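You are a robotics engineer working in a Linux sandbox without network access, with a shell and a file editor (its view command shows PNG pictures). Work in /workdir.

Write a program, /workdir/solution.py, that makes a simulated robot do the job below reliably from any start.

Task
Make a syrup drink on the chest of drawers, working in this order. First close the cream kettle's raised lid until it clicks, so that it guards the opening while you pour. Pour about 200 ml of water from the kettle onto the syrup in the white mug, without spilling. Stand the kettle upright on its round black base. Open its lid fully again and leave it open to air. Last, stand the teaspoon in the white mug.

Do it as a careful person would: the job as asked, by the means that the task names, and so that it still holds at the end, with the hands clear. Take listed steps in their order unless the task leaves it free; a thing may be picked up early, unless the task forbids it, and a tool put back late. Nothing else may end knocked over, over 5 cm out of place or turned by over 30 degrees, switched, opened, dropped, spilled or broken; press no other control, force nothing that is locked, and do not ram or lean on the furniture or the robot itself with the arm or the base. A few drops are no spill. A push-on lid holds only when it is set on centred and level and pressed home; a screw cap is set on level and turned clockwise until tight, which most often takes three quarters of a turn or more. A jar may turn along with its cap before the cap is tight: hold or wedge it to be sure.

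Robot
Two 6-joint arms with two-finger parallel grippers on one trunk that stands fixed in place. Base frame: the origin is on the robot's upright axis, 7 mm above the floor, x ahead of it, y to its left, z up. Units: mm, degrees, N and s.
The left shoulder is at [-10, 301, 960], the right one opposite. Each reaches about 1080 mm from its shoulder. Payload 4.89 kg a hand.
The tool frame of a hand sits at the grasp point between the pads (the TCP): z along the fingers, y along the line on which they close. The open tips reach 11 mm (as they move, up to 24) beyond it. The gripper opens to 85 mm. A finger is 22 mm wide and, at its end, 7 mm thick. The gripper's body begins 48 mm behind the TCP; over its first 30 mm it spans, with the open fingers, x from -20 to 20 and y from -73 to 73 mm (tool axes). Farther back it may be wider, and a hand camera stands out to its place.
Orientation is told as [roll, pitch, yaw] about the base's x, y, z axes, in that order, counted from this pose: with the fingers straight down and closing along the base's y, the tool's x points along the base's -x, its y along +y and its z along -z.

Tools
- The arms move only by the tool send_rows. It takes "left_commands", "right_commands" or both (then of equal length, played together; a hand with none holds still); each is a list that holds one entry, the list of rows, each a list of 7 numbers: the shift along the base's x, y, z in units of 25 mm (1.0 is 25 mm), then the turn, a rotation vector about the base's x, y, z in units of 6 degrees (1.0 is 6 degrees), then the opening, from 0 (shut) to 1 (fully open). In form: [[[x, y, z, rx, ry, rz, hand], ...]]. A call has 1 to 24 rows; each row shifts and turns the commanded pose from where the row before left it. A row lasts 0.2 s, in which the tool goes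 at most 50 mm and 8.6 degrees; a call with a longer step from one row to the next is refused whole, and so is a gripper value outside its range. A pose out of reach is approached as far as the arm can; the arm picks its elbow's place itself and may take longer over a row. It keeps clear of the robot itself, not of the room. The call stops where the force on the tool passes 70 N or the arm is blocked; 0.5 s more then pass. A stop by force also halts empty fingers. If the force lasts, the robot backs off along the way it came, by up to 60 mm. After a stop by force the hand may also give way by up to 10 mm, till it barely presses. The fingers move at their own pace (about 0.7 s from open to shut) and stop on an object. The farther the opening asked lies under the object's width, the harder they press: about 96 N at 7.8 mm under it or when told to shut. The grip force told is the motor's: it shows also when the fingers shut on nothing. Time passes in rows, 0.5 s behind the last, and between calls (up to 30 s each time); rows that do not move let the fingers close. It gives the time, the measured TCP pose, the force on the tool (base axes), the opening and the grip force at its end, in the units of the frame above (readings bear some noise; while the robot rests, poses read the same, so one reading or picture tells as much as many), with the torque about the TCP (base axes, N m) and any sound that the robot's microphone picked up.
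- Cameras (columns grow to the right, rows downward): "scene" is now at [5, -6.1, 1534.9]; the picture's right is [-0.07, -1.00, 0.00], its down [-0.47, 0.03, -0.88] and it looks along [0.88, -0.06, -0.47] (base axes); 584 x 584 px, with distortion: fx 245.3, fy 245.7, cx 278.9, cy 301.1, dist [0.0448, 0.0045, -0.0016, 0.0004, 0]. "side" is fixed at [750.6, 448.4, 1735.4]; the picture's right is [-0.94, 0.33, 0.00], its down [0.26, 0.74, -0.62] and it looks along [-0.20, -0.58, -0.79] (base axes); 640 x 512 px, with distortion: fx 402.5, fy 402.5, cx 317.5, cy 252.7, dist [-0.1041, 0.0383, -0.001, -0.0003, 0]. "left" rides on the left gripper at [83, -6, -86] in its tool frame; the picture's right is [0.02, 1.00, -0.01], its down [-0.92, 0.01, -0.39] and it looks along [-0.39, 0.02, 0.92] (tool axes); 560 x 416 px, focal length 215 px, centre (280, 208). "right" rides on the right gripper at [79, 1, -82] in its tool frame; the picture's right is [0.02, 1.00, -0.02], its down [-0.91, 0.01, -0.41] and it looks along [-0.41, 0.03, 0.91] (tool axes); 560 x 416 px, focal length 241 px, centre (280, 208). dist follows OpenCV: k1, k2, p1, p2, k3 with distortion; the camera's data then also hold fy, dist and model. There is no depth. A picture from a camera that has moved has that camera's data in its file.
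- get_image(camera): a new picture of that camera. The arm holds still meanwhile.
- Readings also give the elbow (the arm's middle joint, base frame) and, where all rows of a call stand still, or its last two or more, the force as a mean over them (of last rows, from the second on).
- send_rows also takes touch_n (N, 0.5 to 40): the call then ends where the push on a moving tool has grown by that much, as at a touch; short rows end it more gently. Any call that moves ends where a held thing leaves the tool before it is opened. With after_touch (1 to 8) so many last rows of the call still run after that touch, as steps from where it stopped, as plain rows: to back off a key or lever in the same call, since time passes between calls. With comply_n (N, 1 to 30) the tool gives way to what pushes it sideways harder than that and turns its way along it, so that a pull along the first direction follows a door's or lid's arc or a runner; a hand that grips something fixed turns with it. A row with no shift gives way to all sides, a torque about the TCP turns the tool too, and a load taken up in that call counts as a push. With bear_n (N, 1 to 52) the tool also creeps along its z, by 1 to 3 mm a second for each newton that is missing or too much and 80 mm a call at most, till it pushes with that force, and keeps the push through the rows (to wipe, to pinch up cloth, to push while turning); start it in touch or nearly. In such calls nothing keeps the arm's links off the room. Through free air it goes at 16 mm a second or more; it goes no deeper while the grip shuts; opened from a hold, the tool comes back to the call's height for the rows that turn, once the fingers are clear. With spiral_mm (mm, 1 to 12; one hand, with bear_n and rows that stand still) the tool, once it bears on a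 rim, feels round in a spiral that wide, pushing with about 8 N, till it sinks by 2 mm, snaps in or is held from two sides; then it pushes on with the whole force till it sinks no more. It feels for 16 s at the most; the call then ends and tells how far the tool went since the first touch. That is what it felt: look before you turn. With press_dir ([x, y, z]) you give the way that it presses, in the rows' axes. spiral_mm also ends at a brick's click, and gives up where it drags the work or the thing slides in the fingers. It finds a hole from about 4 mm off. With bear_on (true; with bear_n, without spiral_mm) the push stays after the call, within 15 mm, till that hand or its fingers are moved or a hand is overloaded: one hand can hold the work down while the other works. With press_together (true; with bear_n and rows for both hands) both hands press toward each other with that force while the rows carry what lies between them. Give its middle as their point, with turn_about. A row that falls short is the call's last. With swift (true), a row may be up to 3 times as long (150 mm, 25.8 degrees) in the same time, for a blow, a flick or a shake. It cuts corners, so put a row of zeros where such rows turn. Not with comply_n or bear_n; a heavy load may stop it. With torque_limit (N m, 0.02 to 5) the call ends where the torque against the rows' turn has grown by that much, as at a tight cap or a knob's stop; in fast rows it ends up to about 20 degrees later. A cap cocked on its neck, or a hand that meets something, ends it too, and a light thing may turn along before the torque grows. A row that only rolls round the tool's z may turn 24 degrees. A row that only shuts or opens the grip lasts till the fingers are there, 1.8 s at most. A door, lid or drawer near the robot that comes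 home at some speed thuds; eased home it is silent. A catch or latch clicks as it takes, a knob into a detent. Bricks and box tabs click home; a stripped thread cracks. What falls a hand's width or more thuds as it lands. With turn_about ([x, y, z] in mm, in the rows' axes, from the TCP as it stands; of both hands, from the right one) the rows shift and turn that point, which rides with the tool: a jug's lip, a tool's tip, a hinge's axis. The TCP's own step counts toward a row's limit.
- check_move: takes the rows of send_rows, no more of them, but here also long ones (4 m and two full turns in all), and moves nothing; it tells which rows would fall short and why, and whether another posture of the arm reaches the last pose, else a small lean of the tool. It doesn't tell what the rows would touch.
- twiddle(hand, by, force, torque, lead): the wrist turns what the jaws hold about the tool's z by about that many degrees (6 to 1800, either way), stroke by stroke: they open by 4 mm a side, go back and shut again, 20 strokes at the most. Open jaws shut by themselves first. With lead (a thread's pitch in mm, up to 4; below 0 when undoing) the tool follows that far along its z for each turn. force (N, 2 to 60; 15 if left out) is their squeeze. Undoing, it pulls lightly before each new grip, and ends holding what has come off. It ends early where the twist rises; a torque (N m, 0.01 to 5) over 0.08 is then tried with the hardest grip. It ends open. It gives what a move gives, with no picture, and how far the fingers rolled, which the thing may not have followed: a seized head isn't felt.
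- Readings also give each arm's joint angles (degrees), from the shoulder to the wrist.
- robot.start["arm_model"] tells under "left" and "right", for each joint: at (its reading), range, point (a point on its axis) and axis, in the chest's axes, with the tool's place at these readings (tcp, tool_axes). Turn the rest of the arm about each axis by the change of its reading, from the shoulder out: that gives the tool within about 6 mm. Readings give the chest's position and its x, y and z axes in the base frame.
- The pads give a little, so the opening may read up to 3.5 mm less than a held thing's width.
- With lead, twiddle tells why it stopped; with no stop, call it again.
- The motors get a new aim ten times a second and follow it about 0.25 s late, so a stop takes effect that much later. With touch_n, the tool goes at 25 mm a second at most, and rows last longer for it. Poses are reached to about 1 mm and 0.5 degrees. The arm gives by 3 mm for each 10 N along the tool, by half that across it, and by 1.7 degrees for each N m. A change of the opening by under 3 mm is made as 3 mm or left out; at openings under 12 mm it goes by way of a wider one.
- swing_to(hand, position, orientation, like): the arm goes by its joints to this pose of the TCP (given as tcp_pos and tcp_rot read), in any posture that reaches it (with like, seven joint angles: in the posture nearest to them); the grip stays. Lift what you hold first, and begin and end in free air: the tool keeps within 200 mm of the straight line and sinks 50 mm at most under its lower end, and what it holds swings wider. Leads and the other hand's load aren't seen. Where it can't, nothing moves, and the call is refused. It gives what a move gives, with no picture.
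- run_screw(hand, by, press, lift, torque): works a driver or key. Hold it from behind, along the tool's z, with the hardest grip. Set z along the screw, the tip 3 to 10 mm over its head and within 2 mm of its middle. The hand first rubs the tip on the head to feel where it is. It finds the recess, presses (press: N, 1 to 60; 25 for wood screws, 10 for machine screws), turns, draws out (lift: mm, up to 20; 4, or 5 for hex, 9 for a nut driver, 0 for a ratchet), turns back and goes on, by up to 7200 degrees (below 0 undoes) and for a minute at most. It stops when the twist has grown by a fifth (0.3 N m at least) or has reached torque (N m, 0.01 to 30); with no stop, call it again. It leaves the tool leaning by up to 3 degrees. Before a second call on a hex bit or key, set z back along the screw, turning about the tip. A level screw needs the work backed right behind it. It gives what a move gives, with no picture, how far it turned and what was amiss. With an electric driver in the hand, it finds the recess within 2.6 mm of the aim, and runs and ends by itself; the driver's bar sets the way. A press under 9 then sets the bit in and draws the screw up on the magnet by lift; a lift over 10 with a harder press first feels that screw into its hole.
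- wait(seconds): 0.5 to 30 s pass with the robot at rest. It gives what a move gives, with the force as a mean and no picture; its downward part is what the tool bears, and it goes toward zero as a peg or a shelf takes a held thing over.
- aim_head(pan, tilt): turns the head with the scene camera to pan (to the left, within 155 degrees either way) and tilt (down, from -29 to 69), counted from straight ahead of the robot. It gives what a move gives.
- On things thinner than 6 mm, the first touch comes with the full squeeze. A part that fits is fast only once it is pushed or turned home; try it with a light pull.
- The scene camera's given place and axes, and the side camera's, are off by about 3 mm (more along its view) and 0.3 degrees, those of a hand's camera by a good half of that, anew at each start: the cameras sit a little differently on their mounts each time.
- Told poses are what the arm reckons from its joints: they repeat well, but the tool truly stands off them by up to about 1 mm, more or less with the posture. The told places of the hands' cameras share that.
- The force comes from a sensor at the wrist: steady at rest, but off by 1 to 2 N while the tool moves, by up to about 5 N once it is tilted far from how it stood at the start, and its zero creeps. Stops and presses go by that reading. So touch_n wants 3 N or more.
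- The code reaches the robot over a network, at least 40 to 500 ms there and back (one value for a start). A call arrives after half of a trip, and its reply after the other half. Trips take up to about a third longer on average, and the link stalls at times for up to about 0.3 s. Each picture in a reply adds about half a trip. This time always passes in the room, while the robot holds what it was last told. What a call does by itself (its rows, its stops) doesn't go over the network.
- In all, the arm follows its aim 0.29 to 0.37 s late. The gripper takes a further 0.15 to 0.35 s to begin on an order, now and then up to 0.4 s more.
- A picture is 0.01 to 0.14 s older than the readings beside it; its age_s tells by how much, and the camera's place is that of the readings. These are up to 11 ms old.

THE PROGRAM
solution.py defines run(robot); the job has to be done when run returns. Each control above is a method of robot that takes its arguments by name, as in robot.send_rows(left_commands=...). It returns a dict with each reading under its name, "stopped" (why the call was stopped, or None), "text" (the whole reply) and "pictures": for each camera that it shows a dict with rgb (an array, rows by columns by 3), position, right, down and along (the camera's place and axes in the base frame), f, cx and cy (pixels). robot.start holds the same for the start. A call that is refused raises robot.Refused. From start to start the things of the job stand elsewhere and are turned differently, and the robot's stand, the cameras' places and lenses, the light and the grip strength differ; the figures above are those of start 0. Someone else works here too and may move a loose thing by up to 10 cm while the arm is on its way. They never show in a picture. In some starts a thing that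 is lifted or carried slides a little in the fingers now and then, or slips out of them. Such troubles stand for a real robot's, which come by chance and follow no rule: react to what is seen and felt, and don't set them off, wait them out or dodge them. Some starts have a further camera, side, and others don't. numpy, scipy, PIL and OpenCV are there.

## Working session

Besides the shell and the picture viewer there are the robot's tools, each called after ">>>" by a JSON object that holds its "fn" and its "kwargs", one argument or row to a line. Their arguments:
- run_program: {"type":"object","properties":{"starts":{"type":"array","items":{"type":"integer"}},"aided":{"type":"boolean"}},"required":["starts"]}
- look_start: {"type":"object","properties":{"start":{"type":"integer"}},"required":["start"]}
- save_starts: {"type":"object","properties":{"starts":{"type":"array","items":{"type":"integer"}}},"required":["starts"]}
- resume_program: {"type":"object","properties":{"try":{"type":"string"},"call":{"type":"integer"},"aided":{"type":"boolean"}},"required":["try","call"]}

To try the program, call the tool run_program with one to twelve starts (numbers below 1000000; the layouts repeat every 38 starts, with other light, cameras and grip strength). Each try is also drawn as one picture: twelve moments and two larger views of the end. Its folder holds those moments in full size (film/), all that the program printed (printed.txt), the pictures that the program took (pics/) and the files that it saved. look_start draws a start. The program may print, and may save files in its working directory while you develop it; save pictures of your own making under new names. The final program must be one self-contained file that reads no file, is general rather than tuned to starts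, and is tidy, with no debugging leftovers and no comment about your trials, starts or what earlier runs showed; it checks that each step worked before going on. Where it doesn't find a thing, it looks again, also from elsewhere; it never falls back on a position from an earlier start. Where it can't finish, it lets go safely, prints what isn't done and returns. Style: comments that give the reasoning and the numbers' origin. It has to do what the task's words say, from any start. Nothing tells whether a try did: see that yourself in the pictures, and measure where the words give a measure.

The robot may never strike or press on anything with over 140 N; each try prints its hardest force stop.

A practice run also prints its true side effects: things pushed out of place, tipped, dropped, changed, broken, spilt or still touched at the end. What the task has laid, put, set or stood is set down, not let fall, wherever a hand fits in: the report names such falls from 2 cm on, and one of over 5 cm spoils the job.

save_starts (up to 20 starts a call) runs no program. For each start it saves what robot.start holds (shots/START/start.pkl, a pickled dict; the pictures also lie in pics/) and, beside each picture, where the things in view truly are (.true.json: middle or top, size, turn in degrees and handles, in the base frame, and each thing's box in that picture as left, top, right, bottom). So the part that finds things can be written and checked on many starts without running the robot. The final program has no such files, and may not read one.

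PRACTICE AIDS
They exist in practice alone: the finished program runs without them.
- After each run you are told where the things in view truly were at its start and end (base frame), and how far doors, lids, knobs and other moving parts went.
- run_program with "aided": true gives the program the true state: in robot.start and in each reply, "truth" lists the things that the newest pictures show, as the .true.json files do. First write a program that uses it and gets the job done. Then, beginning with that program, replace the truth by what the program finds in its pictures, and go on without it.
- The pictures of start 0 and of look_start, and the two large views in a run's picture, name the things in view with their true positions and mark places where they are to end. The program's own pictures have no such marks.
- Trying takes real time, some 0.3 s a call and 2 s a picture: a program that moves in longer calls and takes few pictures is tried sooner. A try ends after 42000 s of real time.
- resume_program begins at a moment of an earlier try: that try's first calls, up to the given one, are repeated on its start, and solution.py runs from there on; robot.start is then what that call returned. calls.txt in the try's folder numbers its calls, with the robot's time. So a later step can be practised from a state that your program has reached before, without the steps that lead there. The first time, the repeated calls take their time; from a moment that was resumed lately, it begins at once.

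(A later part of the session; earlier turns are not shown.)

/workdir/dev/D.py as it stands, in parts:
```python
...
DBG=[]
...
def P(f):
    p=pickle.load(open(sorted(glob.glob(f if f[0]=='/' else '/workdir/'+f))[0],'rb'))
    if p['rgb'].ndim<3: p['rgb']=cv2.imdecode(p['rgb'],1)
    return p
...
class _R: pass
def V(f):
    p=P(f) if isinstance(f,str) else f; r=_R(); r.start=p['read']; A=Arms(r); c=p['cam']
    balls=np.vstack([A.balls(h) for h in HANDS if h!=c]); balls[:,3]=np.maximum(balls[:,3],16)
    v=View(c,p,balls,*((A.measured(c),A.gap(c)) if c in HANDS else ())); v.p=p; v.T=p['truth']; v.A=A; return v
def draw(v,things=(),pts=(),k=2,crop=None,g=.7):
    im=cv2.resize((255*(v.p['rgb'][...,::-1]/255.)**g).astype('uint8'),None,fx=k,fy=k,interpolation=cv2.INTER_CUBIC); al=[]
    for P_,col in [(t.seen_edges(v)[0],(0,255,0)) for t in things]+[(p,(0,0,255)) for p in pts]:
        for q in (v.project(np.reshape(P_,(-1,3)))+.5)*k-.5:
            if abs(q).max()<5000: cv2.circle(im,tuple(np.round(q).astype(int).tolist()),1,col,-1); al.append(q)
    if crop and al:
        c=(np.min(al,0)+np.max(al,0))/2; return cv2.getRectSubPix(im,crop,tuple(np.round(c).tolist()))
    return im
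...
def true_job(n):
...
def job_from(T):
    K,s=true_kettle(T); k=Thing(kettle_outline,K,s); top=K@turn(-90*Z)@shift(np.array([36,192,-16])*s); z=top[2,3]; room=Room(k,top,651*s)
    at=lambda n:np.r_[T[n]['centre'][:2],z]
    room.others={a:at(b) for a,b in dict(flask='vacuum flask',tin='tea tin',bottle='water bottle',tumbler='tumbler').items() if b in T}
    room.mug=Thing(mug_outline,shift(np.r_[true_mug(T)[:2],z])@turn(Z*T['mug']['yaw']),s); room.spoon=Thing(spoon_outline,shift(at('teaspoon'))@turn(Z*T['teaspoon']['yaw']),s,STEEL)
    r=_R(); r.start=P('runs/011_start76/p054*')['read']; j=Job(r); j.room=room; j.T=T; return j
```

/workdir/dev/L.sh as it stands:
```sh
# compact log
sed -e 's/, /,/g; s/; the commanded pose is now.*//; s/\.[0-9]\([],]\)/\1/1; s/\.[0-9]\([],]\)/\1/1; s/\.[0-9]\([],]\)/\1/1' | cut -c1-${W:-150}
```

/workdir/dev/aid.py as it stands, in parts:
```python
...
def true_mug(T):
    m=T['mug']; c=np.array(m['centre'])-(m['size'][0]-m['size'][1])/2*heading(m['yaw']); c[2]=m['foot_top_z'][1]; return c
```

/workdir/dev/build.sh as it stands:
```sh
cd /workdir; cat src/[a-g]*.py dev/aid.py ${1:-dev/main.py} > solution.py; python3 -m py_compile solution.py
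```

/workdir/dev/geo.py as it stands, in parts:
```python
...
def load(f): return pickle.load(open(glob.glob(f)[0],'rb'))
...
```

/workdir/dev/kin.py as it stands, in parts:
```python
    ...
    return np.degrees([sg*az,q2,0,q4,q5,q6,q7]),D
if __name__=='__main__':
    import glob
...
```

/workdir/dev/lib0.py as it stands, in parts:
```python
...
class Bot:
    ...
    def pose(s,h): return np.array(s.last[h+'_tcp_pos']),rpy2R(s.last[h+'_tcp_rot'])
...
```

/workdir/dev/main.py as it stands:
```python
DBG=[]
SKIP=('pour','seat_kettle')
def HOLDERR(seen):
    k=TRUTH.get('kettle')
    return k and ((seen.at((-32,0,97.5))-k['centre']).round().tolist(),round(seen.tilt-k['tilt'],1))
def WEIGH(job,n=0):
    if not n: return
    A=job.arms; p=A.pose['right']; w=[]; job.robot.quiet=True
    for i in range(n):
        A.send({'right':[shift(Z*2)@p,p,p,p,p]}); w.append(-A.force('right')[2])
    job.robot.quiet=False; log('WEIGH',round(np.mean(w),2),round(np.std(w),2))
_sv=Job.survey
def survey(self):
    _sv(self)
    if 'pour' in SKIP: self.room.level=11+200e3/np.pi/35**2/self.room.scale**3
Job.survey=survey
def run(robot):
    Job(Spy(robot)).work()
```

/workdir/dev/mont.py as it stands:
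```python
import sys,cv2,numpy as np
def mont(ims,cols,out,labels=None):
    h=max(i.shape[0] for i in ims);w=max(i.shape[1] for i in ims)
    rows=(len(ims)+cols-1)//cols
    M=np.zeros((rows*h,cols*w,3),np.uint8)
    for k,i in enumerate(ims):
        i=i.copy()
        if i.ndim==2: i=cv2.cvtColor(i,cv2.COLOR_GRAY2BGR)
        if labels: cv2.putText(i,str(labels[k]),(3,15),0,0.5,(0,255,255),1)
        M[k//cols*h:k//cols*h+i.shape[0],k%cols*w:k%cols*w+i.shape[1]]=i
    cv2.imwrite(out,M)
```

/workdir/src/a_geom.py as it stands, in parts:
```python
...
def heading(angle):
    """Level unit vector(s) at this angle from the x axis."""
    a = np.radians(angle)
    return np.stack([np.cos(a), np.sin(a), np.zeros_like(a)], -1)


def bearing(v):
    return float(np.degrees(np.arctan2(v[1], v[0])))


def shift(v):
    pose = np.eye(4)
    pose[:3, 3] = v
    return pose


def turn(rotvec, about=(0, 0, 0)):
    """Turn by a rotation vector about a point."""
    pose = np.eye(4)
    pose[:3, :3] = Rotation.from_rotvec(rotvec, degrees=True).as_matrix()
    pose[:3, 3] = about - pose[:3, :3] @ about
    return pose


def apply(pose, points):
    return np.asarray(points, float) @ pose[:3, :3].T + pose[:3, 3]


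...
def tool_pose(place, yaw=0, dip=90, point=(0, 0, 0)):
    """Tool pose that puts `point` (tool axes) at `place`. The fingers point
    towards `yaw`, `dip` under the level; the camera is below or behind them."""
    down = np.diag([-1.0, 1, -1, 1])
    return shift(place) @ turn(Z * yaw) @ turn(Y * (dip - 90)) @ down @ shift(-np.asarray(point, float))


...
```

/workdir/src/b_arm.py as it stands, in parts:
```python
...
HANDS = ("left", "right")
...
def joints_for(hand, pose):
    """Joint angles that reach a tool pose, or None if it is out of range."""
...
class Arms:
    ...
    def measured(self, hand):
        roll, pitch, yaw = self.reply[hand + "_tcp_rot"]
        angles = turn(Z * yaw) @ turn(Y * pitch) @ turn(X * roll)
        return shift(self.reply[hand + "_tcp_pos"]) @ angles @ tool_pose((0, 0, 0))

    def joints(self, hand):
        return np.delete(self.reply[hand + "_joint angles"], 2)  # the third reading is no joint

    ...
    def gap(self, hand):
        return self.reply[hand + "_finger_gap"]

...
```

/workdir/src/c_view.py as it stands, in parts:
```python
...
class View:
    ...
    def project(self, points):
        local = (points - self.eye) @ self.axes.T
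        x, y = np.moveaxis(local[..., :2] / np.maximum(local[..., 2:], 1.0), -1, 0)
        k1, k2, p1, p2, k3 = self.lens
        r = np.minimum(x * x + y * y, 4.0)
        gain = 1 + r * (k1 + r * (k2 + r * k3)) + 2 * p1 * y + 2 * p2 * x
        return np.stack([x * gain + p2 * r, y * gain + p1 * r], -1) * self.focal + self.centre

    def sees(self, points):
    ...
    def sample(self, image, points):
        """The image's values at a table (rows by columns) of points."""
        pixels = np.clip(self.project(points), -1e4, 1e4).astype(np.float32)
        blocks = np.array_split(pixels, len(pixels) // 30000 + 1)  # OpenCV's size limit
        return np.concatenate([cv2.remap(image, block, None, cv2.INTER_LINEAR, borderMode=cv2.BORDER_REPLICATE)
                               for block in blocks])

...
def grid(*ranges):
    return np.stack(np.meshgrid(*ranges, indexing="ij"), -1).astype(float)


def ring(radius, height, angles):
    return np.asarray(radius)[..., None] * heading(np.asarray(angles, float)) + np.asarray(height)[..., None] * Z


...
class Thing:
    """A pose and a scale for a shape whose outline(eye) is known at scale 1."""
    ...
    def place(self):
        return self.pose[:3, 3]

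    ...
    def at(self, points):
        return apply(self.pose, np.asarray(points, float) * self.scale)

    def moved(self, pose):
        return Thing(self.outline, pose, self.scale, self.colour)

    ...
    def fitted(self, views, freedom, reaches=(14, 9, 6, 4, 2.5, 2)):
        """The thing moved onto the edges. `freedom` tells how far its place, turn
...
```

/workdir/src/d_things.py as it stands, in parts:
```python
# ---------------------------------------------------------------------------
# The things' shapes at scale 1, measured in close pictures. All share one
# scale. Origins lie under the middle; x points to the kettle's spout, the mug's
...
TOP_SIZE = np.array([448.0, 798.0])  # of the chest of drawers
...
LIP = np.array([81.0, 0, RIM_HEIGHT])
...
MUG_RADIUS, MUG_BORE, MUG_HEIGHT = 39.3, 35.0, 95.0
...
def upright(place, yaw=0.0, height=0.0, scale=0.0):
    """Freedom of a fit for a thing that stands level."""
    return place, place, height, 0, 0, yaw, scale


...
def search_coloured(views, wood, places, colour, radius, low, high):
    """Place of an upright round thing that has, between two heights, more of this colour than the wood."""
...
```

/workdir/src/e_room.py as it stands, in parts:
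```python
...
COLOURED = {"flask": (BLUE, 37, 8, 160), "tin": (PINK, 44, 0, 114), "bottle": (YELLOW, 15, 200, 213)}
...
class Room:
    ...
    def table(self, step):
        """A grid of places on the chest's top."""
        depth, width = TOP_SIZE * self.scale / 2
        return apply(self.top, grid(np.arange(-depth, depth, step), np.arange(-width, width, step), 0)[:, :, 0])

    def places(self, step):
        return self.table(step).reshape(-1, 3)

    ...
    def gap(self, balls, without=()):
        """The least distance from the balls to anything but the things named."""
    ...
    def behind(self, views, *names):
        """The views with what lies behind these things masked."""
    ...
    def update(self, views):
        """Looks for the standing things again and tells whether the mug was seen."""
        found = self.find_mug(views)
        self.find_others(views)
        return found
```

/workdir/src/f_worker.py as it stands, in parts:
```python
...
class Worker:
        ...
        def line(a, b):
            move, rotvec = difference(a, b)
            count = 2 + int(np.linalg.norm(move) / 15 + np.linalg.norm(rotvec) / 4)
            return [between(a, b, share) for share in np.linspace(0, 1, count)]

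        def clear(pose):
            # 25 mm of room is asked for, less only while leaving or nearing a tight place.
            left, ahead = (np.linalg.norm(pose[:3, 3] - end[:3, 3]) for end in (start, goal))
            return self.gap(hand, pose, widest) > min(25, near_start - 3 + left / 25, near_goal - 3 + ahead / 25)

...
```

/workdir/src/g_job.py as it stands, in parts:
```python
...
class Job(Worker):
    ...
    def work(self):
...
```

```bash
cd /workdir && cat > /tmp/a.py <<'E'
exec(open('/workdir/dev/D.py').read())
L=pickle.load(open('dev/layouts.pkl','rb')); out={}
for n in range(38):
    j=true_job(n); st=pickle.load(open(f'shots/{n}/start.pkl','rb')); R=j.room; o=dict(R.others)
    if n in L: o=job_from(L[n]).room.others
    else:
        p=dict(st['pictures']['scene']); p.update(read=st,cam='scene',truth={}); vs=R.behind([V(p)],'kettle','mug')
        for name,(col,*sz) in COLOURED.items():
            pl=R.places(6); pl=pl[apply(np.linalg.inv(R.top),pl)[:,0]>60]
            q=search_coloured(vs,R.table(20),pl,col,*np.multiply(sz,R.scale))
            if q is not None: o[name]=q
    out[n]=o; print(n,{k[:2]:(apply(np.linalg.inv(R.top),v)[:2]/R.scale).round().astype(int).tolist() for k,v in o.items()}) if n%4==0 else 0
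pickle.dump(out,open('dev/others.pkl','wb'))
E
python3 /tmp/a.py
cat > dev/mock.py <<'E'
# kinematic mock: runs the job's logic with true places, no pictures
exec(open('/workdir/dev/D.py').read())
OT=pickle.load(open('/workdir/dev/others.pkl','rb')); SKIP=(); LOG=[]
def log(*a): LOG.append(a)
HOLDERR=WEIGH=lambda *a:None
class Mock:
    class Refused(Exception): pass
    def __init__(s,n):
        s.start=pickle.load(open(f'/workdir/shots/{n}/start.pkl','rb')); s.r={k:v for k,v in s.start.items() if k!='pictures'}; s.wet=0; s.maxtilt=0; s.mingap=99; s.tt=0
    def rep(s,dt):
        A=s.job.arms; j=s.job; s.r=dict(s.r,t=s.r['t']+dt,stopped=None,heard='click' if j.room and j.room.lid<0 else '')
        if j.hold is not None: s.tt+=dt
        for h in HANDS:
            p=A.pose[h]; q=joints_for(h,p)
            if q is None: print('   IK none',h,s.tag,p[:3,3])
            else: s.r[h+'_joint angles']=np.insert(q,2,0)
            s.r[h+'_tcp_pos']=p[:3,3]; s.r[h+'_tcp_rot']=Rotation.from_matrix((p@tool_pose((0,0,0)))[:3,:3]).as_euler('xyz',degrees=True)
            s.r[h+'_finger_gap']=A.opening[h] or (22.5+(s.weak if j.hold is not None and j.room.kettle.place[2]>j.room.top[2,3]+19 and j.room.kettle.tilt<54 else 0) if h=='right' else 8 if s.tag=='stand' else 0)
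        return s.r
    def send_rows(s,**k):
        rows=np.array((k.get('left_commands') or k['right_commands'])[0])
        assert len(rows)<=24 and np.linalg.norm(rows[:,:3],axis=1).max()<2 and np.linalg.norm(rows[:,3:6],axis=1).max()<8.6/6
        return s.rep(.7+.2*len(rows))
    def wait(s,seconds): return s.rep(seconds+.5)
    def aim_head(s,**k): return s.rep(1)
def _fit(self,*a,**k):
    t=self.moved(self.pose); t.match=.9; return t
Thing.fitted=_fit
def trial(n,rng,weak=0,move=False):
    global search_kettle,search_top,search_wall,search_mug,search_spoon,search_base,lid_angle,liquid_level,spoon_in_mug
    W=true_job(n).room; W.others=dict(OT[n]); s=W.scale
    def free(p,r,wo): 
        q=abs(apply(np.linalg.inv(W.top),p)); return W.gap(np.r_[p,r][None],wo+('top',))>20 and (q[:2]<TOP_SIZE/2*s-r).all()
    while 'tumbler' not in W.others:
        p=apply(W.top,np.array([rng.uniform(-170,0),rng.uniform(0,350),0])*s)
        if free(p,41,()): W.others['tumbler']=p
    while move:
        d=rng.uniform(50,100)*heading(rng.uniform(0,360))
        if free(W.mug.place+d,42,('mug',)) and free(W.mug.at(60*X)+d,10,('mug',)): W.mug.pose=shift(d)@W.mug.pose; break
    m=Mock(n); m.weak=weak; m.tag=''; j=m.job=Job(m); j.look=lambda *c:[_R() for _ in c]; LOG.clear(); m.lips=[]
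    search_kettle=lambda v:_fit(W.kettle); search_top=lambda *a:W.top; search_wall=lambda *a:W.wall; search_mug=lambda *a:_fit(W.mug)
    def search_spoon(*a):
        l=[x for x in LOG if x[0]=='lay']; return W.spoon.moved(shift(l[-1][1])@turn(Z*l[-1][2])) if l else _fit(W.spoon)
    def search_base(v,b): DBG.append((0,)); return b
    def lid_angle(*a): DBG.append(0); return 82
    def spoon_in_mug(*a): return True
    def liquid_level(*a):
        k=j.room.kettle; m.maxtilt=max(m.maxtilt,k.tilt); DBG.append(0)
        if k.tilt>60: m.lips.append(k.at(LIP)[2]-W.mug.at(95*Z)[2])
        return 11+max(0,m.maxtilt-74)*20e3/np.pi/35**2/s**3
    Room.behind=lambda self,v,*a:v
    def fo(self,v): self.others=dict(W.others); return True
    Room.find_others=fo
    j.let_run=lambda a:(liquid_level(),m.rep(3))
    t=time.time(); j.work()
    print(n,'t',round(m.r['t']),round(m.tt),'cpu',round(time.time()-t),'ml',round(j.poured),'yaw',j.pour_yaw and round(j.pour_yaw),'lip',np.round(m.lips[:1]+[min(m.lips or [0])]).tolist(),[(x[0],x[-1]) for x in LOG if x[0] in('watch','lay','grip')],flush=True)
if __name__=='__main__':
    for n in eval(sys.argv[1]): trial(n,np.random.default_rng(n+100*int(sys.argv[2])),float(sys.argv[3]),int(sys.argv[2]))
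E
export OMP_NUM_THREADS=1; timeout 560 python3 dev/mock.py 'range(0,38,2)' 0 0 > /tmp/o0 2>&1 & timeout 560 python3 dev/mock.py 'range(1,38,2)' 0 0 > /tmp/o1 2>&1; wait; cat /tmp/o0 /tmp/o1
```

```text
0 {'fl': [162, 145], 'ti': [93, 324], 'bo': [136, -299], 'tu': [-134, 225]}
4 {'fl': [167, 83], 'ti': [166, 303], 'bo': [132, -304], 'tu': [-150, 122]}
8 {'fl': [104, 100], 'ti': [157, 240], 'bo': [116, -358]}
12 {'fl': [96, 143], 'ti': [148, 336], 'bo': [128, -335], 'tu': [-169, 111]}
16 {'fl': [101, 96], 'ti': [63, 309], 'bo': [127, -358], 'tu': [-151, 218]}
20 {'fl': [75, 131], 'ti': [63, 309], 'bo': [177, -290], 'tu': [-158, 220]}
24 {'fl': [131, 59], 'ti': [59, 311], 'bo': [143, -358], 'tu': [-157, 115]}
28 {'fl': [65, 155], 'ti': [130, 273]}
32 {'fl': [106, 120], 'ti': [82, 334]}
36 {'fl': [115, 179], 'bo': [103, -329]}
0 t 236 54 cpu 13 ml 202 yaw 83 lip [16.0, 6.0] [('watch', 50), ('grip', 8), ('lay', 30), ('grip', 74)]
2 t 189 53 cpu 7 ml 200 yaw 84 lip [16.0, 6.0] [('watch', 49), ('grip', 32)]
4 t 192 52 cpu 10 ml 191 yaw 88 lip [22.0, 6.0] [('watch', 44), ('grip', 30)]
6 t 186 53 cpu 9 ml 195 yaw 91 lip [11.0, 6.0] [('watch', 41), ('grip', 132)]
8 t 194 53 cpu 8 ml 189 yaw 92 lip [23.0, 6.0] [('watch', 39), ('grip', 29)]
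10 t 200 61 cpu 9 ml 198 yaw 93 lip [24.0, 6.0] [('watch', 34), ('grip', 81)]
12 t 187 52 cpu 9 ml 200 yaw 92 lip [16.0, 6.0] [('watch', 41), ('grip', 31)]
14 t 228 52 cpu 12 ml 201 yaw 92 lip [16.0, 6.0] [('watch', 41), ('grip', 23), ('lay', 0), ('grip', 142)]
16 t 187 53 cpu 9 ml 201 yaw 91 lip [16.0, 6.0] [('watch', 42), ('grip', 10)]
18 t 201 54 cpu 11 ml 191 yaw 96 lip [22.0, 6.0] [('watch', 34), ('grip', 21)]
20 t 195 60 cpu 8 ml 195 yaw 75 lip [10.0, 7.0] [('watch', 46), ('grip', 37)]
22 t 187 52 cpu 9 ml 189 yaw 92 lip [23.0, 6.0] [('watch', 39), ('grip', 74)]
24 t 197 52 cpu 10 ml 191 yaw 88 lip [22.0, 6.0] [('watch', 44), ('grip', 21)]
26 t 197 61 cpu 8 ml 198 yaw 83 lip [24.0, 6.0] [('watch', 34), ('grip', 21)]
28 t 187 52 cpu 9 ml 191 yaw 91 lip [22.0, 6.0] [('watch', 41), ('grip', 22)]
30 t 183 53 cpu 10 ml 195 yaw 86 lip [10.0, 6.0] [('watch', 47), ('grip', 23)]
32 t 189 53 cpu 10 ml 200 yaw 92 lip [13.0, 6.0] [('watch', 41), ('grip', 27)]
34 t 182 53 cpu 10 ml 195 yaw 84 lip [17.0, 6.0] [('watch', 49), ('grip', 25)]
36 t 195 61 cpu 8 ml 198 yaw 85 lip [24.0, 6.0] [('watch', 34), ('grip', 15)]
1 t 184 52 cpu 10 ml 193 yaw 93 lip [22.0, 6.0] [('watch', 38), ('grip', 64)]
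3 t 199 60 cpu 11 ml 195 yaw 92 lip [43.0, 6.0] [('watch', 40), ('grip', 19)]
5 t 185 52 cpu 10 ml 193 yaw 84 lip [22.0, 6.0] [('watch', 47), ('grip', 97)]
7 t 188 52 cpu 9 ml 200 yaw 92 lip [16.0, 6.0] [('watch', 41), ('grip', 48)]
9 t 189 52 cpu 9 ml 195 yaw 95 lip [19.0, 6.0] [('watch', 47), ('grip', 15)]
11 t 187 55 cpu 8 ml 193 yaw 95 lip [12.0, 6.0] [('watch', 36), ('grip', 24)]
13 t 183 52 cpu 10 ml 195 yaw 86 lip [19.0, 6.0] [('watch', 47), ('grip', 69)]
15 t 192 52 cpu 8 ml 195 yaw 88 lip [19.0, 6.0] [('watch', 45), ('grip', 44)]
17 t 184 52 cpu 10 ml 202 yaw 90 lip [16.0, 6.0] [('watch', 44), ('grip', 116)]
19 t 189 54 cpu 8 ml 191 yaw 97 lip [22.0, 6.0] [('watch', 34), ('grip', 20)]
21 t 186 52 cpu 10 ml 195 yaw 91 lip [11.0, 6.0] [('watch', 41), ('grip', 28)]
23 t 192 52 cpu 9 ml 200 yaw 89 lip [14.0, 6.0] [('watch', 45), ('grip', 31)]
25 t 182 52 cpu 11 ml 195 yaw 93 lip [10.0, 6.0] [('watch', 39), ('grip', 114)]
27 t 227 52 cpu 12 ml 200 yaw 90 lip [16.0, 6.0] [('watch', 43), ('grip', 20), ('lay', 0), ('grip', 134)]
29 t 188 52 cpu 9 ml 195 yaw 85 lip [17.0, 6.0] [('watch', 49), ('grip', 37)]
31 t 190 52 cpu 9 ml 195 yaw 95 lip [19.0, 6.0] [('watch', 37), ('grip', 45)]
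33 t 184 52 cpu 8 ml 191 yaw 94 lip [22.0, 6.0] [('watch', 37), ('grip', 35)]
35 t 189 52 cpu 9 ml 195 yaw 91 lip [19.0, 6.0] [('watch', 41), ('grip', 27)]
37 t 190 53 cpu 7 ml 191 yaw 94 lip [22.0, 6.0] [('watch', 37), ('grip', 13)]
```

```bash
cd /workdir && sed -i "s/^SKIP=.*/SKIP=()/; s/def WEIGH(job,n=0)/def WEIGH(job,n=5)/" dev/main.py && sh dev/build.sh && export OMP_NUM_THREADS=1 && (nohup python3 dev/mock.py 'range(38)' 1 5 > /tmp/o0 2>&1 &)
```

```text
(no output)
```

>>> {"fn": "run_program", "kwargs": {
  "starts": [39,79,76,80],
  "aided": true
}}

```text
start 39: the program ran to its end; ended at 252 s after 184 calls; force stops 0; side effects: none; picture: runs/013_start39/film.png
truly, at the start (base frame, mm): kettle lid middle [806.0, -153.0, 1097.0], turned to 82.0 degrees (shut 0.0, open 82.0); kettle middle [804.0, -130.0, 936.0], turned -87.0 degrees; mug middle [769.0, 132.0, 869.0], turned -88.0 degrees; kettle base middle [803.0, -99.0, 832.0], turned -87.0 degrees; teaspoon middle [709.0, 431.0, 828.0], turned -148.0 degrees
truly, at the end (base frame, mm): kettle lid middle [804.0, -154.0, 1097.0], turned to 81.9 degrees (shut 0.0, open 82.0); kettle middle [803.0, -132.0, 936.0], turned -87.0 degrees; mug middle [769.0, 132.0, 869.0], turned -88.0 degrees; kettle base middle [803.0, -99.0, 832.0], turned -87.0 degrees; teaspoon middle [777.0, 147.0, 886.0], turned 167.0 degrees
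truly, parts that move: kettle lid turns from 0 (shut) to 82 (open) degrees: 82 at the start, -0 to 82 on the way, 81.9 at the end; kettle switch turns from 0 (shut) to 14 (open) degrees: 0 at the start, 0 to 0 on the way, 0 at the end; top chest drawer slides from 0 (shut) to 348 (open) mm: 0 at the start, 0 to 0 on the way, 0 at the end; second chest drawer slides from 0 (shut) to 348 (open) mm: 0 at the start, 0 to 0 on the way, 0 at the end

start 79: the program ran to its end; ended at 273 s after 198 calls; force stops 0; side effects: none; picture: runs/013_start79/film.png
truly, at the start (base frame, mm): kettle lid middle [753.0, -217.0, 1081.0], turned to 82.0 degrees (shut 0.0, open 82.0); kettle middle [751.0, -196.0, 922.0], turned -88.0 degrees; mug middle [628.0, 322.0, 856.0], turned 35.0 degrees; kettle base middle [750.0, -164.0, 820.0], turned -88.0 degrees; teaspoon middle [764.0, 352.0, 815.0], turned -66.0 degrees; tumbler middle [672.0, 225.0, 854.0], turned -135.0 degrees
truly, at the end (base frame, mm): kettle lid middle [753.0, -216.0, 1081.0], turned to 81.9 degrees (shut 0.0, open 82.0); kettle middle [751.0, -194.0, 922.0], turned -88.0 degrees; mug middle [628.0, 322.0, 856.0], turned 35.0 degrees; kettle base middle [750.0, -164.0, 820.0], turned -88.0 degrees; teaspoon middle [631.0, 316.0, 877.0], turned -168.0 degrees
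truly, parts that move: kettle lid turns from 0 (shut) to 82 (open) degrees: 82 at the start, -0 to 82 on the way, 81.9 at the end; kettle switch turns from 0 (shut) to 14 (open) degrees: 0 at the start, 0 to 0.1 on the way, 0 at the end; top chest drawer slides from 0 (shut) to 343 (open) mm: 0 at the start, 0 to 0 on the way, 0 at the end; desk fan vanes turns from 0 (shut) to 180 (open) degrees: 0 at the start, 0 to 0 on the way, 0 at the end

start 76: the program ran to its end; ended at 311 s after 215 calls; force stops 0; side effects: none; picture: runs/013_start76/film.png
truly, at the start (base frame, mm): kettle lid middle [755.0, -349.0, 1036.0], turned to 82.0 degrees (shut 0.0, open 82.0); kettle middle [757.0, -328.0, 881.0], turned -97.0 degrees; mug middle [827.0, -72.0, 817.0], turned 98.0 degrees; kettle base middle [760.0, -297.0, 782.0], turned -97.0 degrees; teaspoon middle [830.0, 129.0, 778.0], turned -89.0 degrees
truly, at the end (base frame, mm): kettle lid middle [757.0, -348.0, 1036.0], turned to 81.9 degrees (shut 0.0, open 82.0); kettle middle [759.0, -327.0, 882.0], turned -98.0 degrees; mug middle [827.0, -72.0, 817.0], turned 98.0 degrees; kettle base middle [760.0, -297.0, 782.0], turned -97.0 degrees; teaspoon middle [837.0, -89.0, 833.0], turned 180.0 degrees
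truly, parts that move: kettle lid turns from 0 (shut) to 82 (open) degrees: 82 at the start, -0 to 82 on the way, 81.9 at the end; kettle switch turns from 0 (shut) to 14 (open) degrees: 0 at the start, 0 to 0 on the way, 0 at the end; top chest drawer slides from 0 (shut) to 334 (open) mm: 0 at the start, 0 to 0 on the way, 0 at the end; second chest drawer slides from 0 (shut) to 334 (open) mm: 0 at the start, 0 to 0 on the way, 0 at the end

start 80: the program ran to its end; ended at 347 s after 208 calls; force stops 0; side effects: none; picture: runs/013_start80/film.png
truly, at the start (base frame, mm): kettle lid middle [773.0, -304.0, 1087.0], turned to 82.0 degrees (shut 0.0, open 82.0); kettle middle [774.0, -282.0, 925.0], turned -92.0 degrees; mug middle [789.0, -12.0, 858.0], turned -1.0 degrees; kettle base middle [775.0, -250.0, 821.0], turned -92.0 degrees; teaspoon middle [866.0, 325.0, 816.0], turned 176.0 degrees
truly, at the end (base frame, mm): kettle lid middle [775.0, -303.0, 1087.0], turned to 81.9 degrees (shut 0.0, open 82.0); kettle middle [775.0, -281.0, 925.0], turned -91.0 degrees; mug middle [789.0, -12.0, 858.0], turned -1.0 degrees; kettle base middle [775.0, -249.0, 821.0], turned -92.0 degrees; teaspoon middle [779.0, -9.0, 875.0], turned -163.0 degrees
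truly, parts that move: kettle lid turns from 0 (shut) to 82 (open) degrees: 82 at the start, -0 to 82 on the way, 81.9 at the end; kettle switch turns from 0 (shut) to 14 (open) degrees: 0 at the start, 0 to 0 on the way, 0 at the end; top chest drawer slides from 0 (shut) to 350 (open) mm: 0 at the start, 0 to 0 on the way, 0 at the end
```

```bash
cd /workdir; for s in 39 79 76 80; do echo "## $s"; awk '/== pour/{c=1} /== open_lid/{c=0} c' runs/013_start$s/log.txt | grep -v '^  #' | grep -v '^hold 0.[789]' | tr -s ' ' | tr '\n' ';'; echo; done; awk '{print}' /tmp/o0 | grep -v "^[0-9]* t" ; grep "^[0-9]* t" /tmp/o0 | sed -e 's/ t .*yaw//; s/, (.grip.*//; s/\.0//g; s/(.watch.,//' | tr '\n' ';'
```

```text
## 39
== pour;take 0.82 [-0.4 0.1 0.6];watch 39;level 0.8 12.6 0.93 0.68;poured 0;WEIGH 9.07 0.16;level 21.2 12.7 0.93 0.68;level 40.0 12.4 0.93 0.7;level 38.3 12.5 0.93 0.68;level 43.0 12.4 0.93 0.68;hold 0.69 [-3.4 -5.2 -0.1] [-1.1 1.7 -1.1] ([-5.0, 1.0, 2.0], -1.0);level 46.7 12.4 0.93 0.68;level 54.4 12.1 0.91 0.67;level 63.1 12.2 0.87 0.67;level 66.8 12.1 0.88 0.68;level 70.6 12.3 0.89 0.67;level 73.6 13.5 0.9 0.78;level 76.6 None 0.92 0.11;ran 120 [ 0. 33. 47. 62.];level 72.5 55.5 0.89 0.8;poured 174;ran 26 [ 0. 12.];level 73.7 67.2 0.9 0.45;poured 221;level 7.8 66.7 0.93 0.49;poured 220;WEIGH 3.62 0.51;== seat_kettle;base 0.6530612244897959 [1.9 0.9 0. ];seat 0.81 [ 1.2 0. -1.2] [0.1 0.2 0.4];
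## 79
== pour;take 0.82 [-0. 0.2 0.4];watch 34;level 0.5 10.9 0.93 0.56;poured 0;WEIGH 13.37 0.17;level 20.2 10.8 0.91 0.56;level 40.0 10.9 0.93 0.56;hold 0.68 [ 4.5 -1.1 -0.3] [-0.8 -3.2 0.7] ([-2.0, 0.0, -0.0], 1.1);level 41.1 11.0 0.93 0.56;level 49.0 10.9 0.91 0.55;hold 0.65 [-3.1 -0.7 0.8] [ 0.5 2.1 -1.6] ([-0.0, 0.0, 1.0], 0.4);level 54.6 11.0 0.93 0.56;hold 0.65 [-7.8 -0.3 0.5] [-0.4 3.3 -1.2] ([-2.0, 1.0, 0.0], 1.0);level 59.4 10.9 0.91 0.56;hold 0.62 [-3.6 9.5 -2.3] [ 3.6 2.1 -1.2] ([-7.0, 4.0, 2.0], -2.3);level 64.2 11.0 0.91 0.55;hold 0.63 [ 6.2 -4.5 1.3] [-2.2 -3.6 -2.8] ([-4.0, 1.0, -1.0], 0.5);level 67.2 10.8 0.91 0.55;hold 0.62 [ 1.8 -4.2 1.8] [-1.7 -0.1 0. ] ([-2.0, -1.0, -1.0], 1.8);level 70.2 10.8 0.91 0.55;hold 0.56 [ 3.5 5.7 -2.6] [ 2.6 -1.2 2. ] ([-3.0, 1.0, -0.0], -0.4);level 73.2 10.9 0.91 0.54;hold 0.59 [14.6 -2.7 2.5] [-1.3 -8.4 -0.8] ([4.0, 0.0, -0.0], 2.0);level 76.2 11.3 0.91 0.51;hold 0.65 [-9. 3.2 2.4] [0.1 5.3 1.4] ([-1.0, 3.0, 1.0], 1.8);level 79.2 52.7 0.88 0.15;ran 120 [ 0. 30. 44. 53.];level 75.4 47.5 0.91 0.79;poured 140;ran 60 [ 0. 11. 19. 25.];level 78.3 55.3 0.85 0.43;poured 170;hold 0.54 [-11.4 7.1 -5.8] [ 3.2 -0. -3.6] ([-5.0, 6.0, -1.0], -1.9);ran 30 [ 0. 21.];level 79.8 64.6 0.88 0.33;poured 205;hold 0.69 [ 5.5 -7.5 5.5] [-3.1 1.1 1.6] ([-1.0, 0.0, -0.0], 1.8);level 0.3 83.6 0.91 0.37;poured 278;WEIGH 10.38 0.16;== seat_kettle;base 0.7551020408163265 [-1.1 -1.7 0. ];seat 0.83 [ 0.3 0. -2.4] [0.1 0.2 0.6];
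## 76
== pour;take 0.81 [ 0.6 0.5 -0. ];watch 49;level 0.7 10.5 0.87 0.69;poured 0;WEIGH 10.3 0.09;level 19.6 10.4 0.87 0.69;level 40.0 10.8 0.87 0.69;level 39.0 10.4 0.87 0.69;level 50.0 10.9 0.87 0.65;level 55.0 10.8 0.87 0.68;level 58.9 10.6 0.87 0.71;hold 0.69 [-1.2 -3.9 1.4] [-1.1 1.3 0.4] ([-1.0, 1.0, 2.0], 0.2);level 65.0 10.7 0.84 0.69;hold 0.67 [ 2.2 4.3 -1. ] [0.9 0. 0.4] ([0.0, 4.0, 2.0], 0.1);level 68.0 10.5 0.84 0.68;hold 0.66 [-0.5 -0.1 0.9] [ 0.7 -1.4 0.4] ([-2.0, 3.0, 4.0], -0.8);level 71.0 10.8 0.85 0.68;hold 0.68 [ 3. -0.5 -0.1] [-0. -0.9 1.1] ([-2.0, 3.0, 4.0], -1.1);level 74.0 None 0.86 0.15;ran 120 [ 0. 23. 36. 44.];level 70.8 41.5 0.83 0.8;poured 108;hold 0.64 [ 0.2 -0.2 -1.1] [-0.2 -0.9 0.2] ([-2.0, 2.0, 2.0], -1.1);ran 92 [ 0. 29. 28. 37.];level 75.6 60.8 0.84 0.56;poured 176;ran 24 [0. 8.];level 76.9 64.4 0.84 0.44;poured 188;level 0.4 63.8 0.87 0.45;poured 187;WEIGH 8.29 0.21;== seat_kettle;base 0.7446808510638298 [1.4 1.8 0. ];seat 0.81 [ 0.3 0.5 -0.9] [-0.1 -0.2 0.6];
## 80
== pour;take 0.81 [ 0.2 -0.9 0.1];watch 34;level 0.4 8.9 0.93 0.68;poured 0;WEIGH 14.3 0.35;level 19.9 9.6 0.93 0.69;level 40.0 9.4 0.93 0.68;level 40.3 9.4 0.93 0.68;level 49.5 9.5 0.93 0.69;hold 0.66 [-3.2 1.6 -0.2] [ 0.5 0.9 -0.6] ([-2.0, 2.0, 3.0], -0.9);level 54.1 9.3 0.93 0.68;level 58.6 9.2 0.93 0.68;level 63.1 9.1 0.88 0.69;hold 0.67 [0.7 0.5 0.3] [0.1 0.5 0.4] ([-1.0, 3.0, 3.0], 1.0);level 67.6 9.5 0.87 0.67;hold 0.66 [-0.9 0.8 1. ] [0.3 1.9 1. ] ([-0.0, 3.0, 3.0], 0.4);level 70.6 9.6 0.89 0.69;hold 0.66 [ 1.7 3. -1.2] [ 0.1 -4.4 -1.4] ([-2.0, 6.0, 3.0], 0.3);level 73.6 10.1 0.89 0.79;level 76.6 None 0.9 0.11;ran 120 [ 0. 24. 43. 53.];level 72.5 45.7 0.9 0.8;poured 149;hold 0.66 [ 1.8 4.8 -1.7] [ 0.6 -3.4 -0.6] ([-2.0, 6.0, 3.0], -0.2);ran 51 [ 0. 18.];level 74.8 64.4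 0.9 0.45;poured 225;level 0.6 63.9 0.93 0.47;poured 223;WEIGH 12.37 0.12;== seat_kettle;base 0.7755102040816326 [1. 1.9 0. ];seat 0.83 [ 0.6 -0.6 -1.4] [ 0. -0. 0.4];
0 83 lip [-6, -6] [ 50);1 93 lip [-5, -5] [ 38);2 84 lip [-13, -13] [ 49);3 142 lip [25, 6] [ 41);4 88 lip [-2, -2] [ 44);5 84 lip [-3, -3] [ 48);6 101 lip [161, 156] [ 43);7 92 lip [-9, -9] [ 41);8 92 lip [-13, -13] [ 34);9 75 lip [-5, -5] [ 30);10 93 lip [-14, -14] [ 34);11 105 lip [-14, -14] [ 33);12 92 lip [-7, -7] [ 34);13 86 lip [-5, -5] [ 47);14 92 lip [-6, -6] [ 41);15 88 lip [-5, -5] [ 45);16 91 lip [-6, -6] [ 42);17 90 lip [-6, -6] [ 44);18 96 lip [-2, -2] [ 34);19 97 lip [-14, -14] [ 46);20 95 lip [188, 175] [ 49);21 91 lip [-7, -7] [ 41);22 92 lip [-14, -14] [ 26);23 89 lip [-13, -13] [ 45);24 88 lip [-2, -2] [ 44);25 93 lip [-14, -14] [ 39);26 83 lip [-13, -13] [ 43);27 90 lip [-7, -7] [ 43);28 91 lip [-13, -13] [ 41);29 85 lip [-5, -5] [ 49);30 86 lip [-5, -5] [ 47);31 95 lip [-5, -5] [ 33);32 92 lip [-7, -7] [ 41);33 94 lip [-2, -2] [ 37);34 84 lip [-14, -14] [ 49);35 91 lip [-14, -14] [ 41);36 85 lip [-14, -14] [ 34);37 94 lip [-9, -9] [ 37);
```

View /workdir/runs/013_start79/film.png

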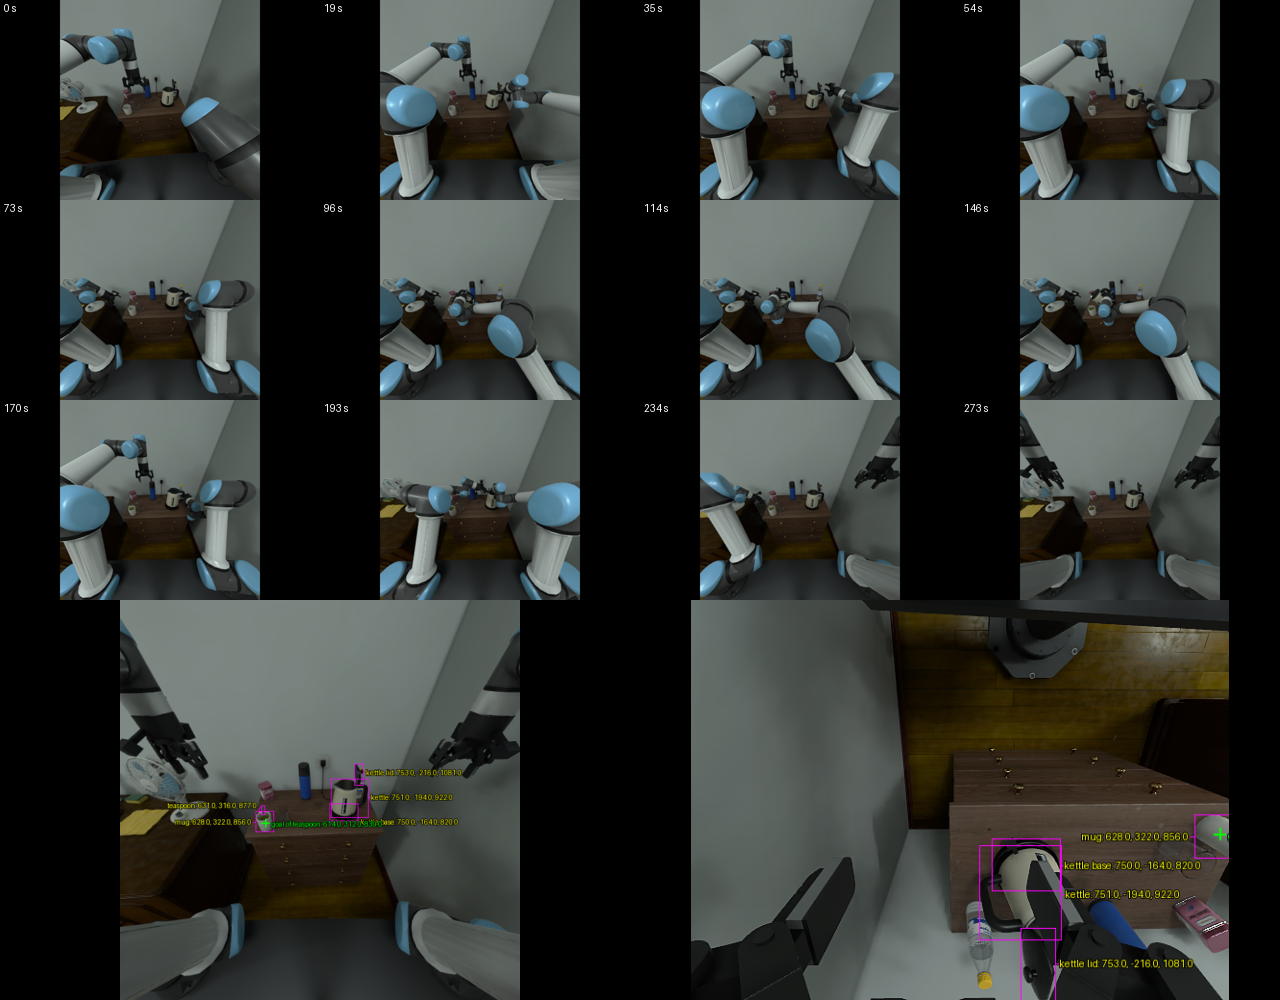

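```bash
cd /workdir && cat > /tmp/a.py <<'E'
exec(open('/workdir/dev/D.py').read())
ims=[];lab=[]
for s in (79,80,39):
    ps=[(f,P(f)) for f in sorted(glob.glob(f'/workdir/runs/013_start{s}/p*left_pour*'))]
    last=None;sel=[]
    for f,p in ps:
        key=p['read']['t']
        if key!=last: sel.append((f,p))
        last=key
    for f,p in sel[-6:]:
        v=V(p); ims.append(cv2.getRectSubPix(draw(v,k=2,g=.8),(250,250),tuple((v.project(true_mug(v.T)-20*Z)*2).tolist()))); lab.append(f"{s} {f[-18:-14]} t{p['t']} {v.T['kettle']['tilt']}")
mont(ims,6,'/tmp/m.png',lab)
E
python3 /tmp/a.py; awk '/level 73.6/{c=1} /level 0.6/{c=0} c' runs/013_start80/log.txt | W=80 sh dev/L.sh
```

```text
level 73.6 10.1 0.89 0.79
hold 0.72 [-2.2 -3.6  2. ] [-0.3  3.5  0] ([-0,3,3.0],1.1)
  #93 126.0 r [756,-138,1097] F [-5.9,0.0,-15.2] g 23.3 85
level 76.6 None 0.9 0.11
  #95 128.0 r [756,-128,1103] F [-5.9,0.0,-14.3] g 23.3 84
  #96 129.3 r [756,-128,1103] F [-5.92,0.29,-14.25] g 23.3 85
  #97 130.6 r [756,-128,1103] F [-5.93,0.28,-14.01] g 23.3 85
  #98 131.9 r [756,-128,1103] F [-5.92,0.29,-13.83] g 23.3 85
  #99 133.2 r [756,-128,1103] F [-5.93,0.29,-13.73] g 23.3 85
ran 120 [ 0. 24. 43. 53.]
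  #100 134.9 r [755,-150,1090] F [-6.1,0.6,-13.5] g 23.3 85
level 72.5 45.7 0.9 0.8
poured 149
hold 0.66 [ 1.8  4.8 -1] [ 0.6 -3.4 -0] ([-2,6.0,3.0],-0.2)
  #104 139.4 r [764,-124,1108] F [-6.2,-0.1,-14.1] g 23.3 85
  #105 140.7 r [763,-124,1108] F [-5.75,0.06,-13.85] g 23.3 85
  #106 142.0 r [763,-124,1108] F [-5.77,0.06,-13.67] g 23.3 85
ran 51 [ 0. 18.]
  #107 143.4 r [762,-147,1095] F [-5.6,0.4,-13.0] g 23.3 85
level 74.8 64.4 0.9 0.45
poured 225
hold 0.72 [-1.  -4.   2] [-0.6  3.3  0] ([-0,3.0,3.0],0.5)
  #111 148.1 r [752,-225,1071] F [-5.1,0.7,-12.6] g 23.3 85
  #112 151.6 r [763,-373,985] F [-5.3,0.5,-12.8] g 23.3 85
```

View /tmp/m.png

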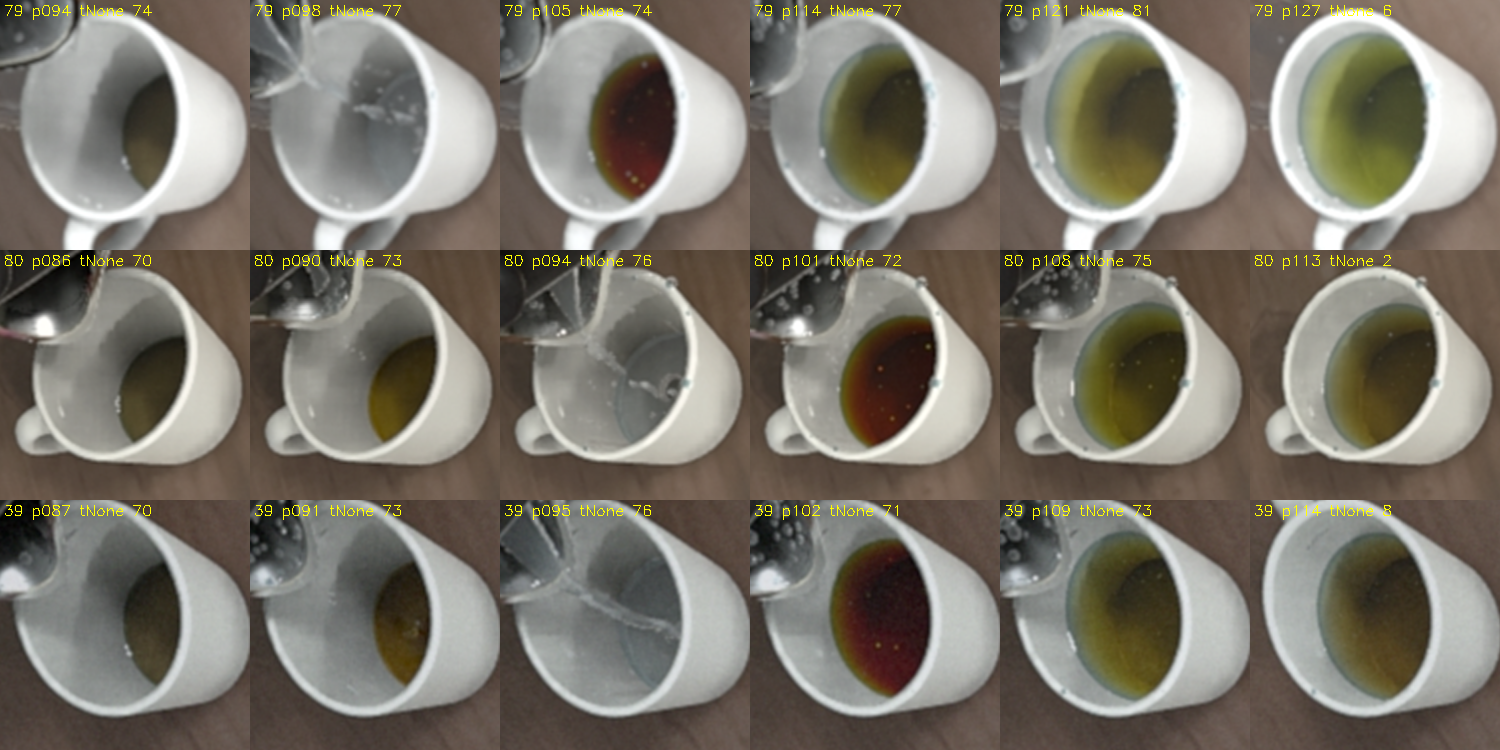

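```bash
cd /workdir && cat > /tmp/a.py <<'E'
exec(open('/workdir/dev/D.py').read())
W,H=300,200; ims=[];lab=[]
for s,ks in ((79,(94,98,105,114,121,127)),(80,(86,90,94,101,108,113)),(76,None)):
    fs=sorted(glob.glob(f'/workdir/runs/013_start{s}/p*left_pour*'))
    for f in ([x for x in fs if int(x.split('/')[-1][1:4]) in ks] if ks else fs[-12::2]):
        view=V(f); mug=job_from(view.T).room.mug.fitted([view],upright(6),(9,6,4,2.5,2))
        height, angle = np.moveaxis(grid(np.arange(-20, 95, 0.5), np.arange(-70, 71, 4)), -1, 0)
        wall = mug.place + ring(MUG_BORE, height, bearing(mug.place - view.eye) + angle) * mug.scale
        rim = mug.at(MUG_HEIGHT * Z); sight = view.eye - wall
        entry = view.eye - sight * (view.eye[2] - rim[2]) / sight[..., 2:]
        seen = view.sees(wall) & (np.linalg.norm(entry - rim, axis=2) < (MUG_BORE - 2) * mug.scale)
        t=view.sample(view.tone,wall); y=np.ma.median(np.ma.array(t@[.5,.5,-1],mask=~seen),axis=1).filled(-.2); b=np.ma.median(np.ma.array(t[...,2],mask=~seen),axis=1).filled(2.5)
        im=np.full((H,W,3),255,'uint8')
        for g in (0,.2,.4,.6): cv2.line(im,(0,int(170-g*150)),(W,int(170-g*150)),(200,200,200))
        for g in range(0,100,20): cv2.line(im,(int((g+20)*2.5),0),(int((g+20)*2.5),H),(200,200,200))
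        for v,c in ((170-y*150,(0,0,255)),(200-(b-2.5)*60,(255,0,0))): cv2.polylines(im,[np.c_[(height[:,0]+20)*2.5,v].astype('int32')],False,c)
        ims.append(im); lab.append('')
mont(ims,6,'/tmp/m.png',lab)
E
python3 /tmp/a.py
```

```text
(no output)
```

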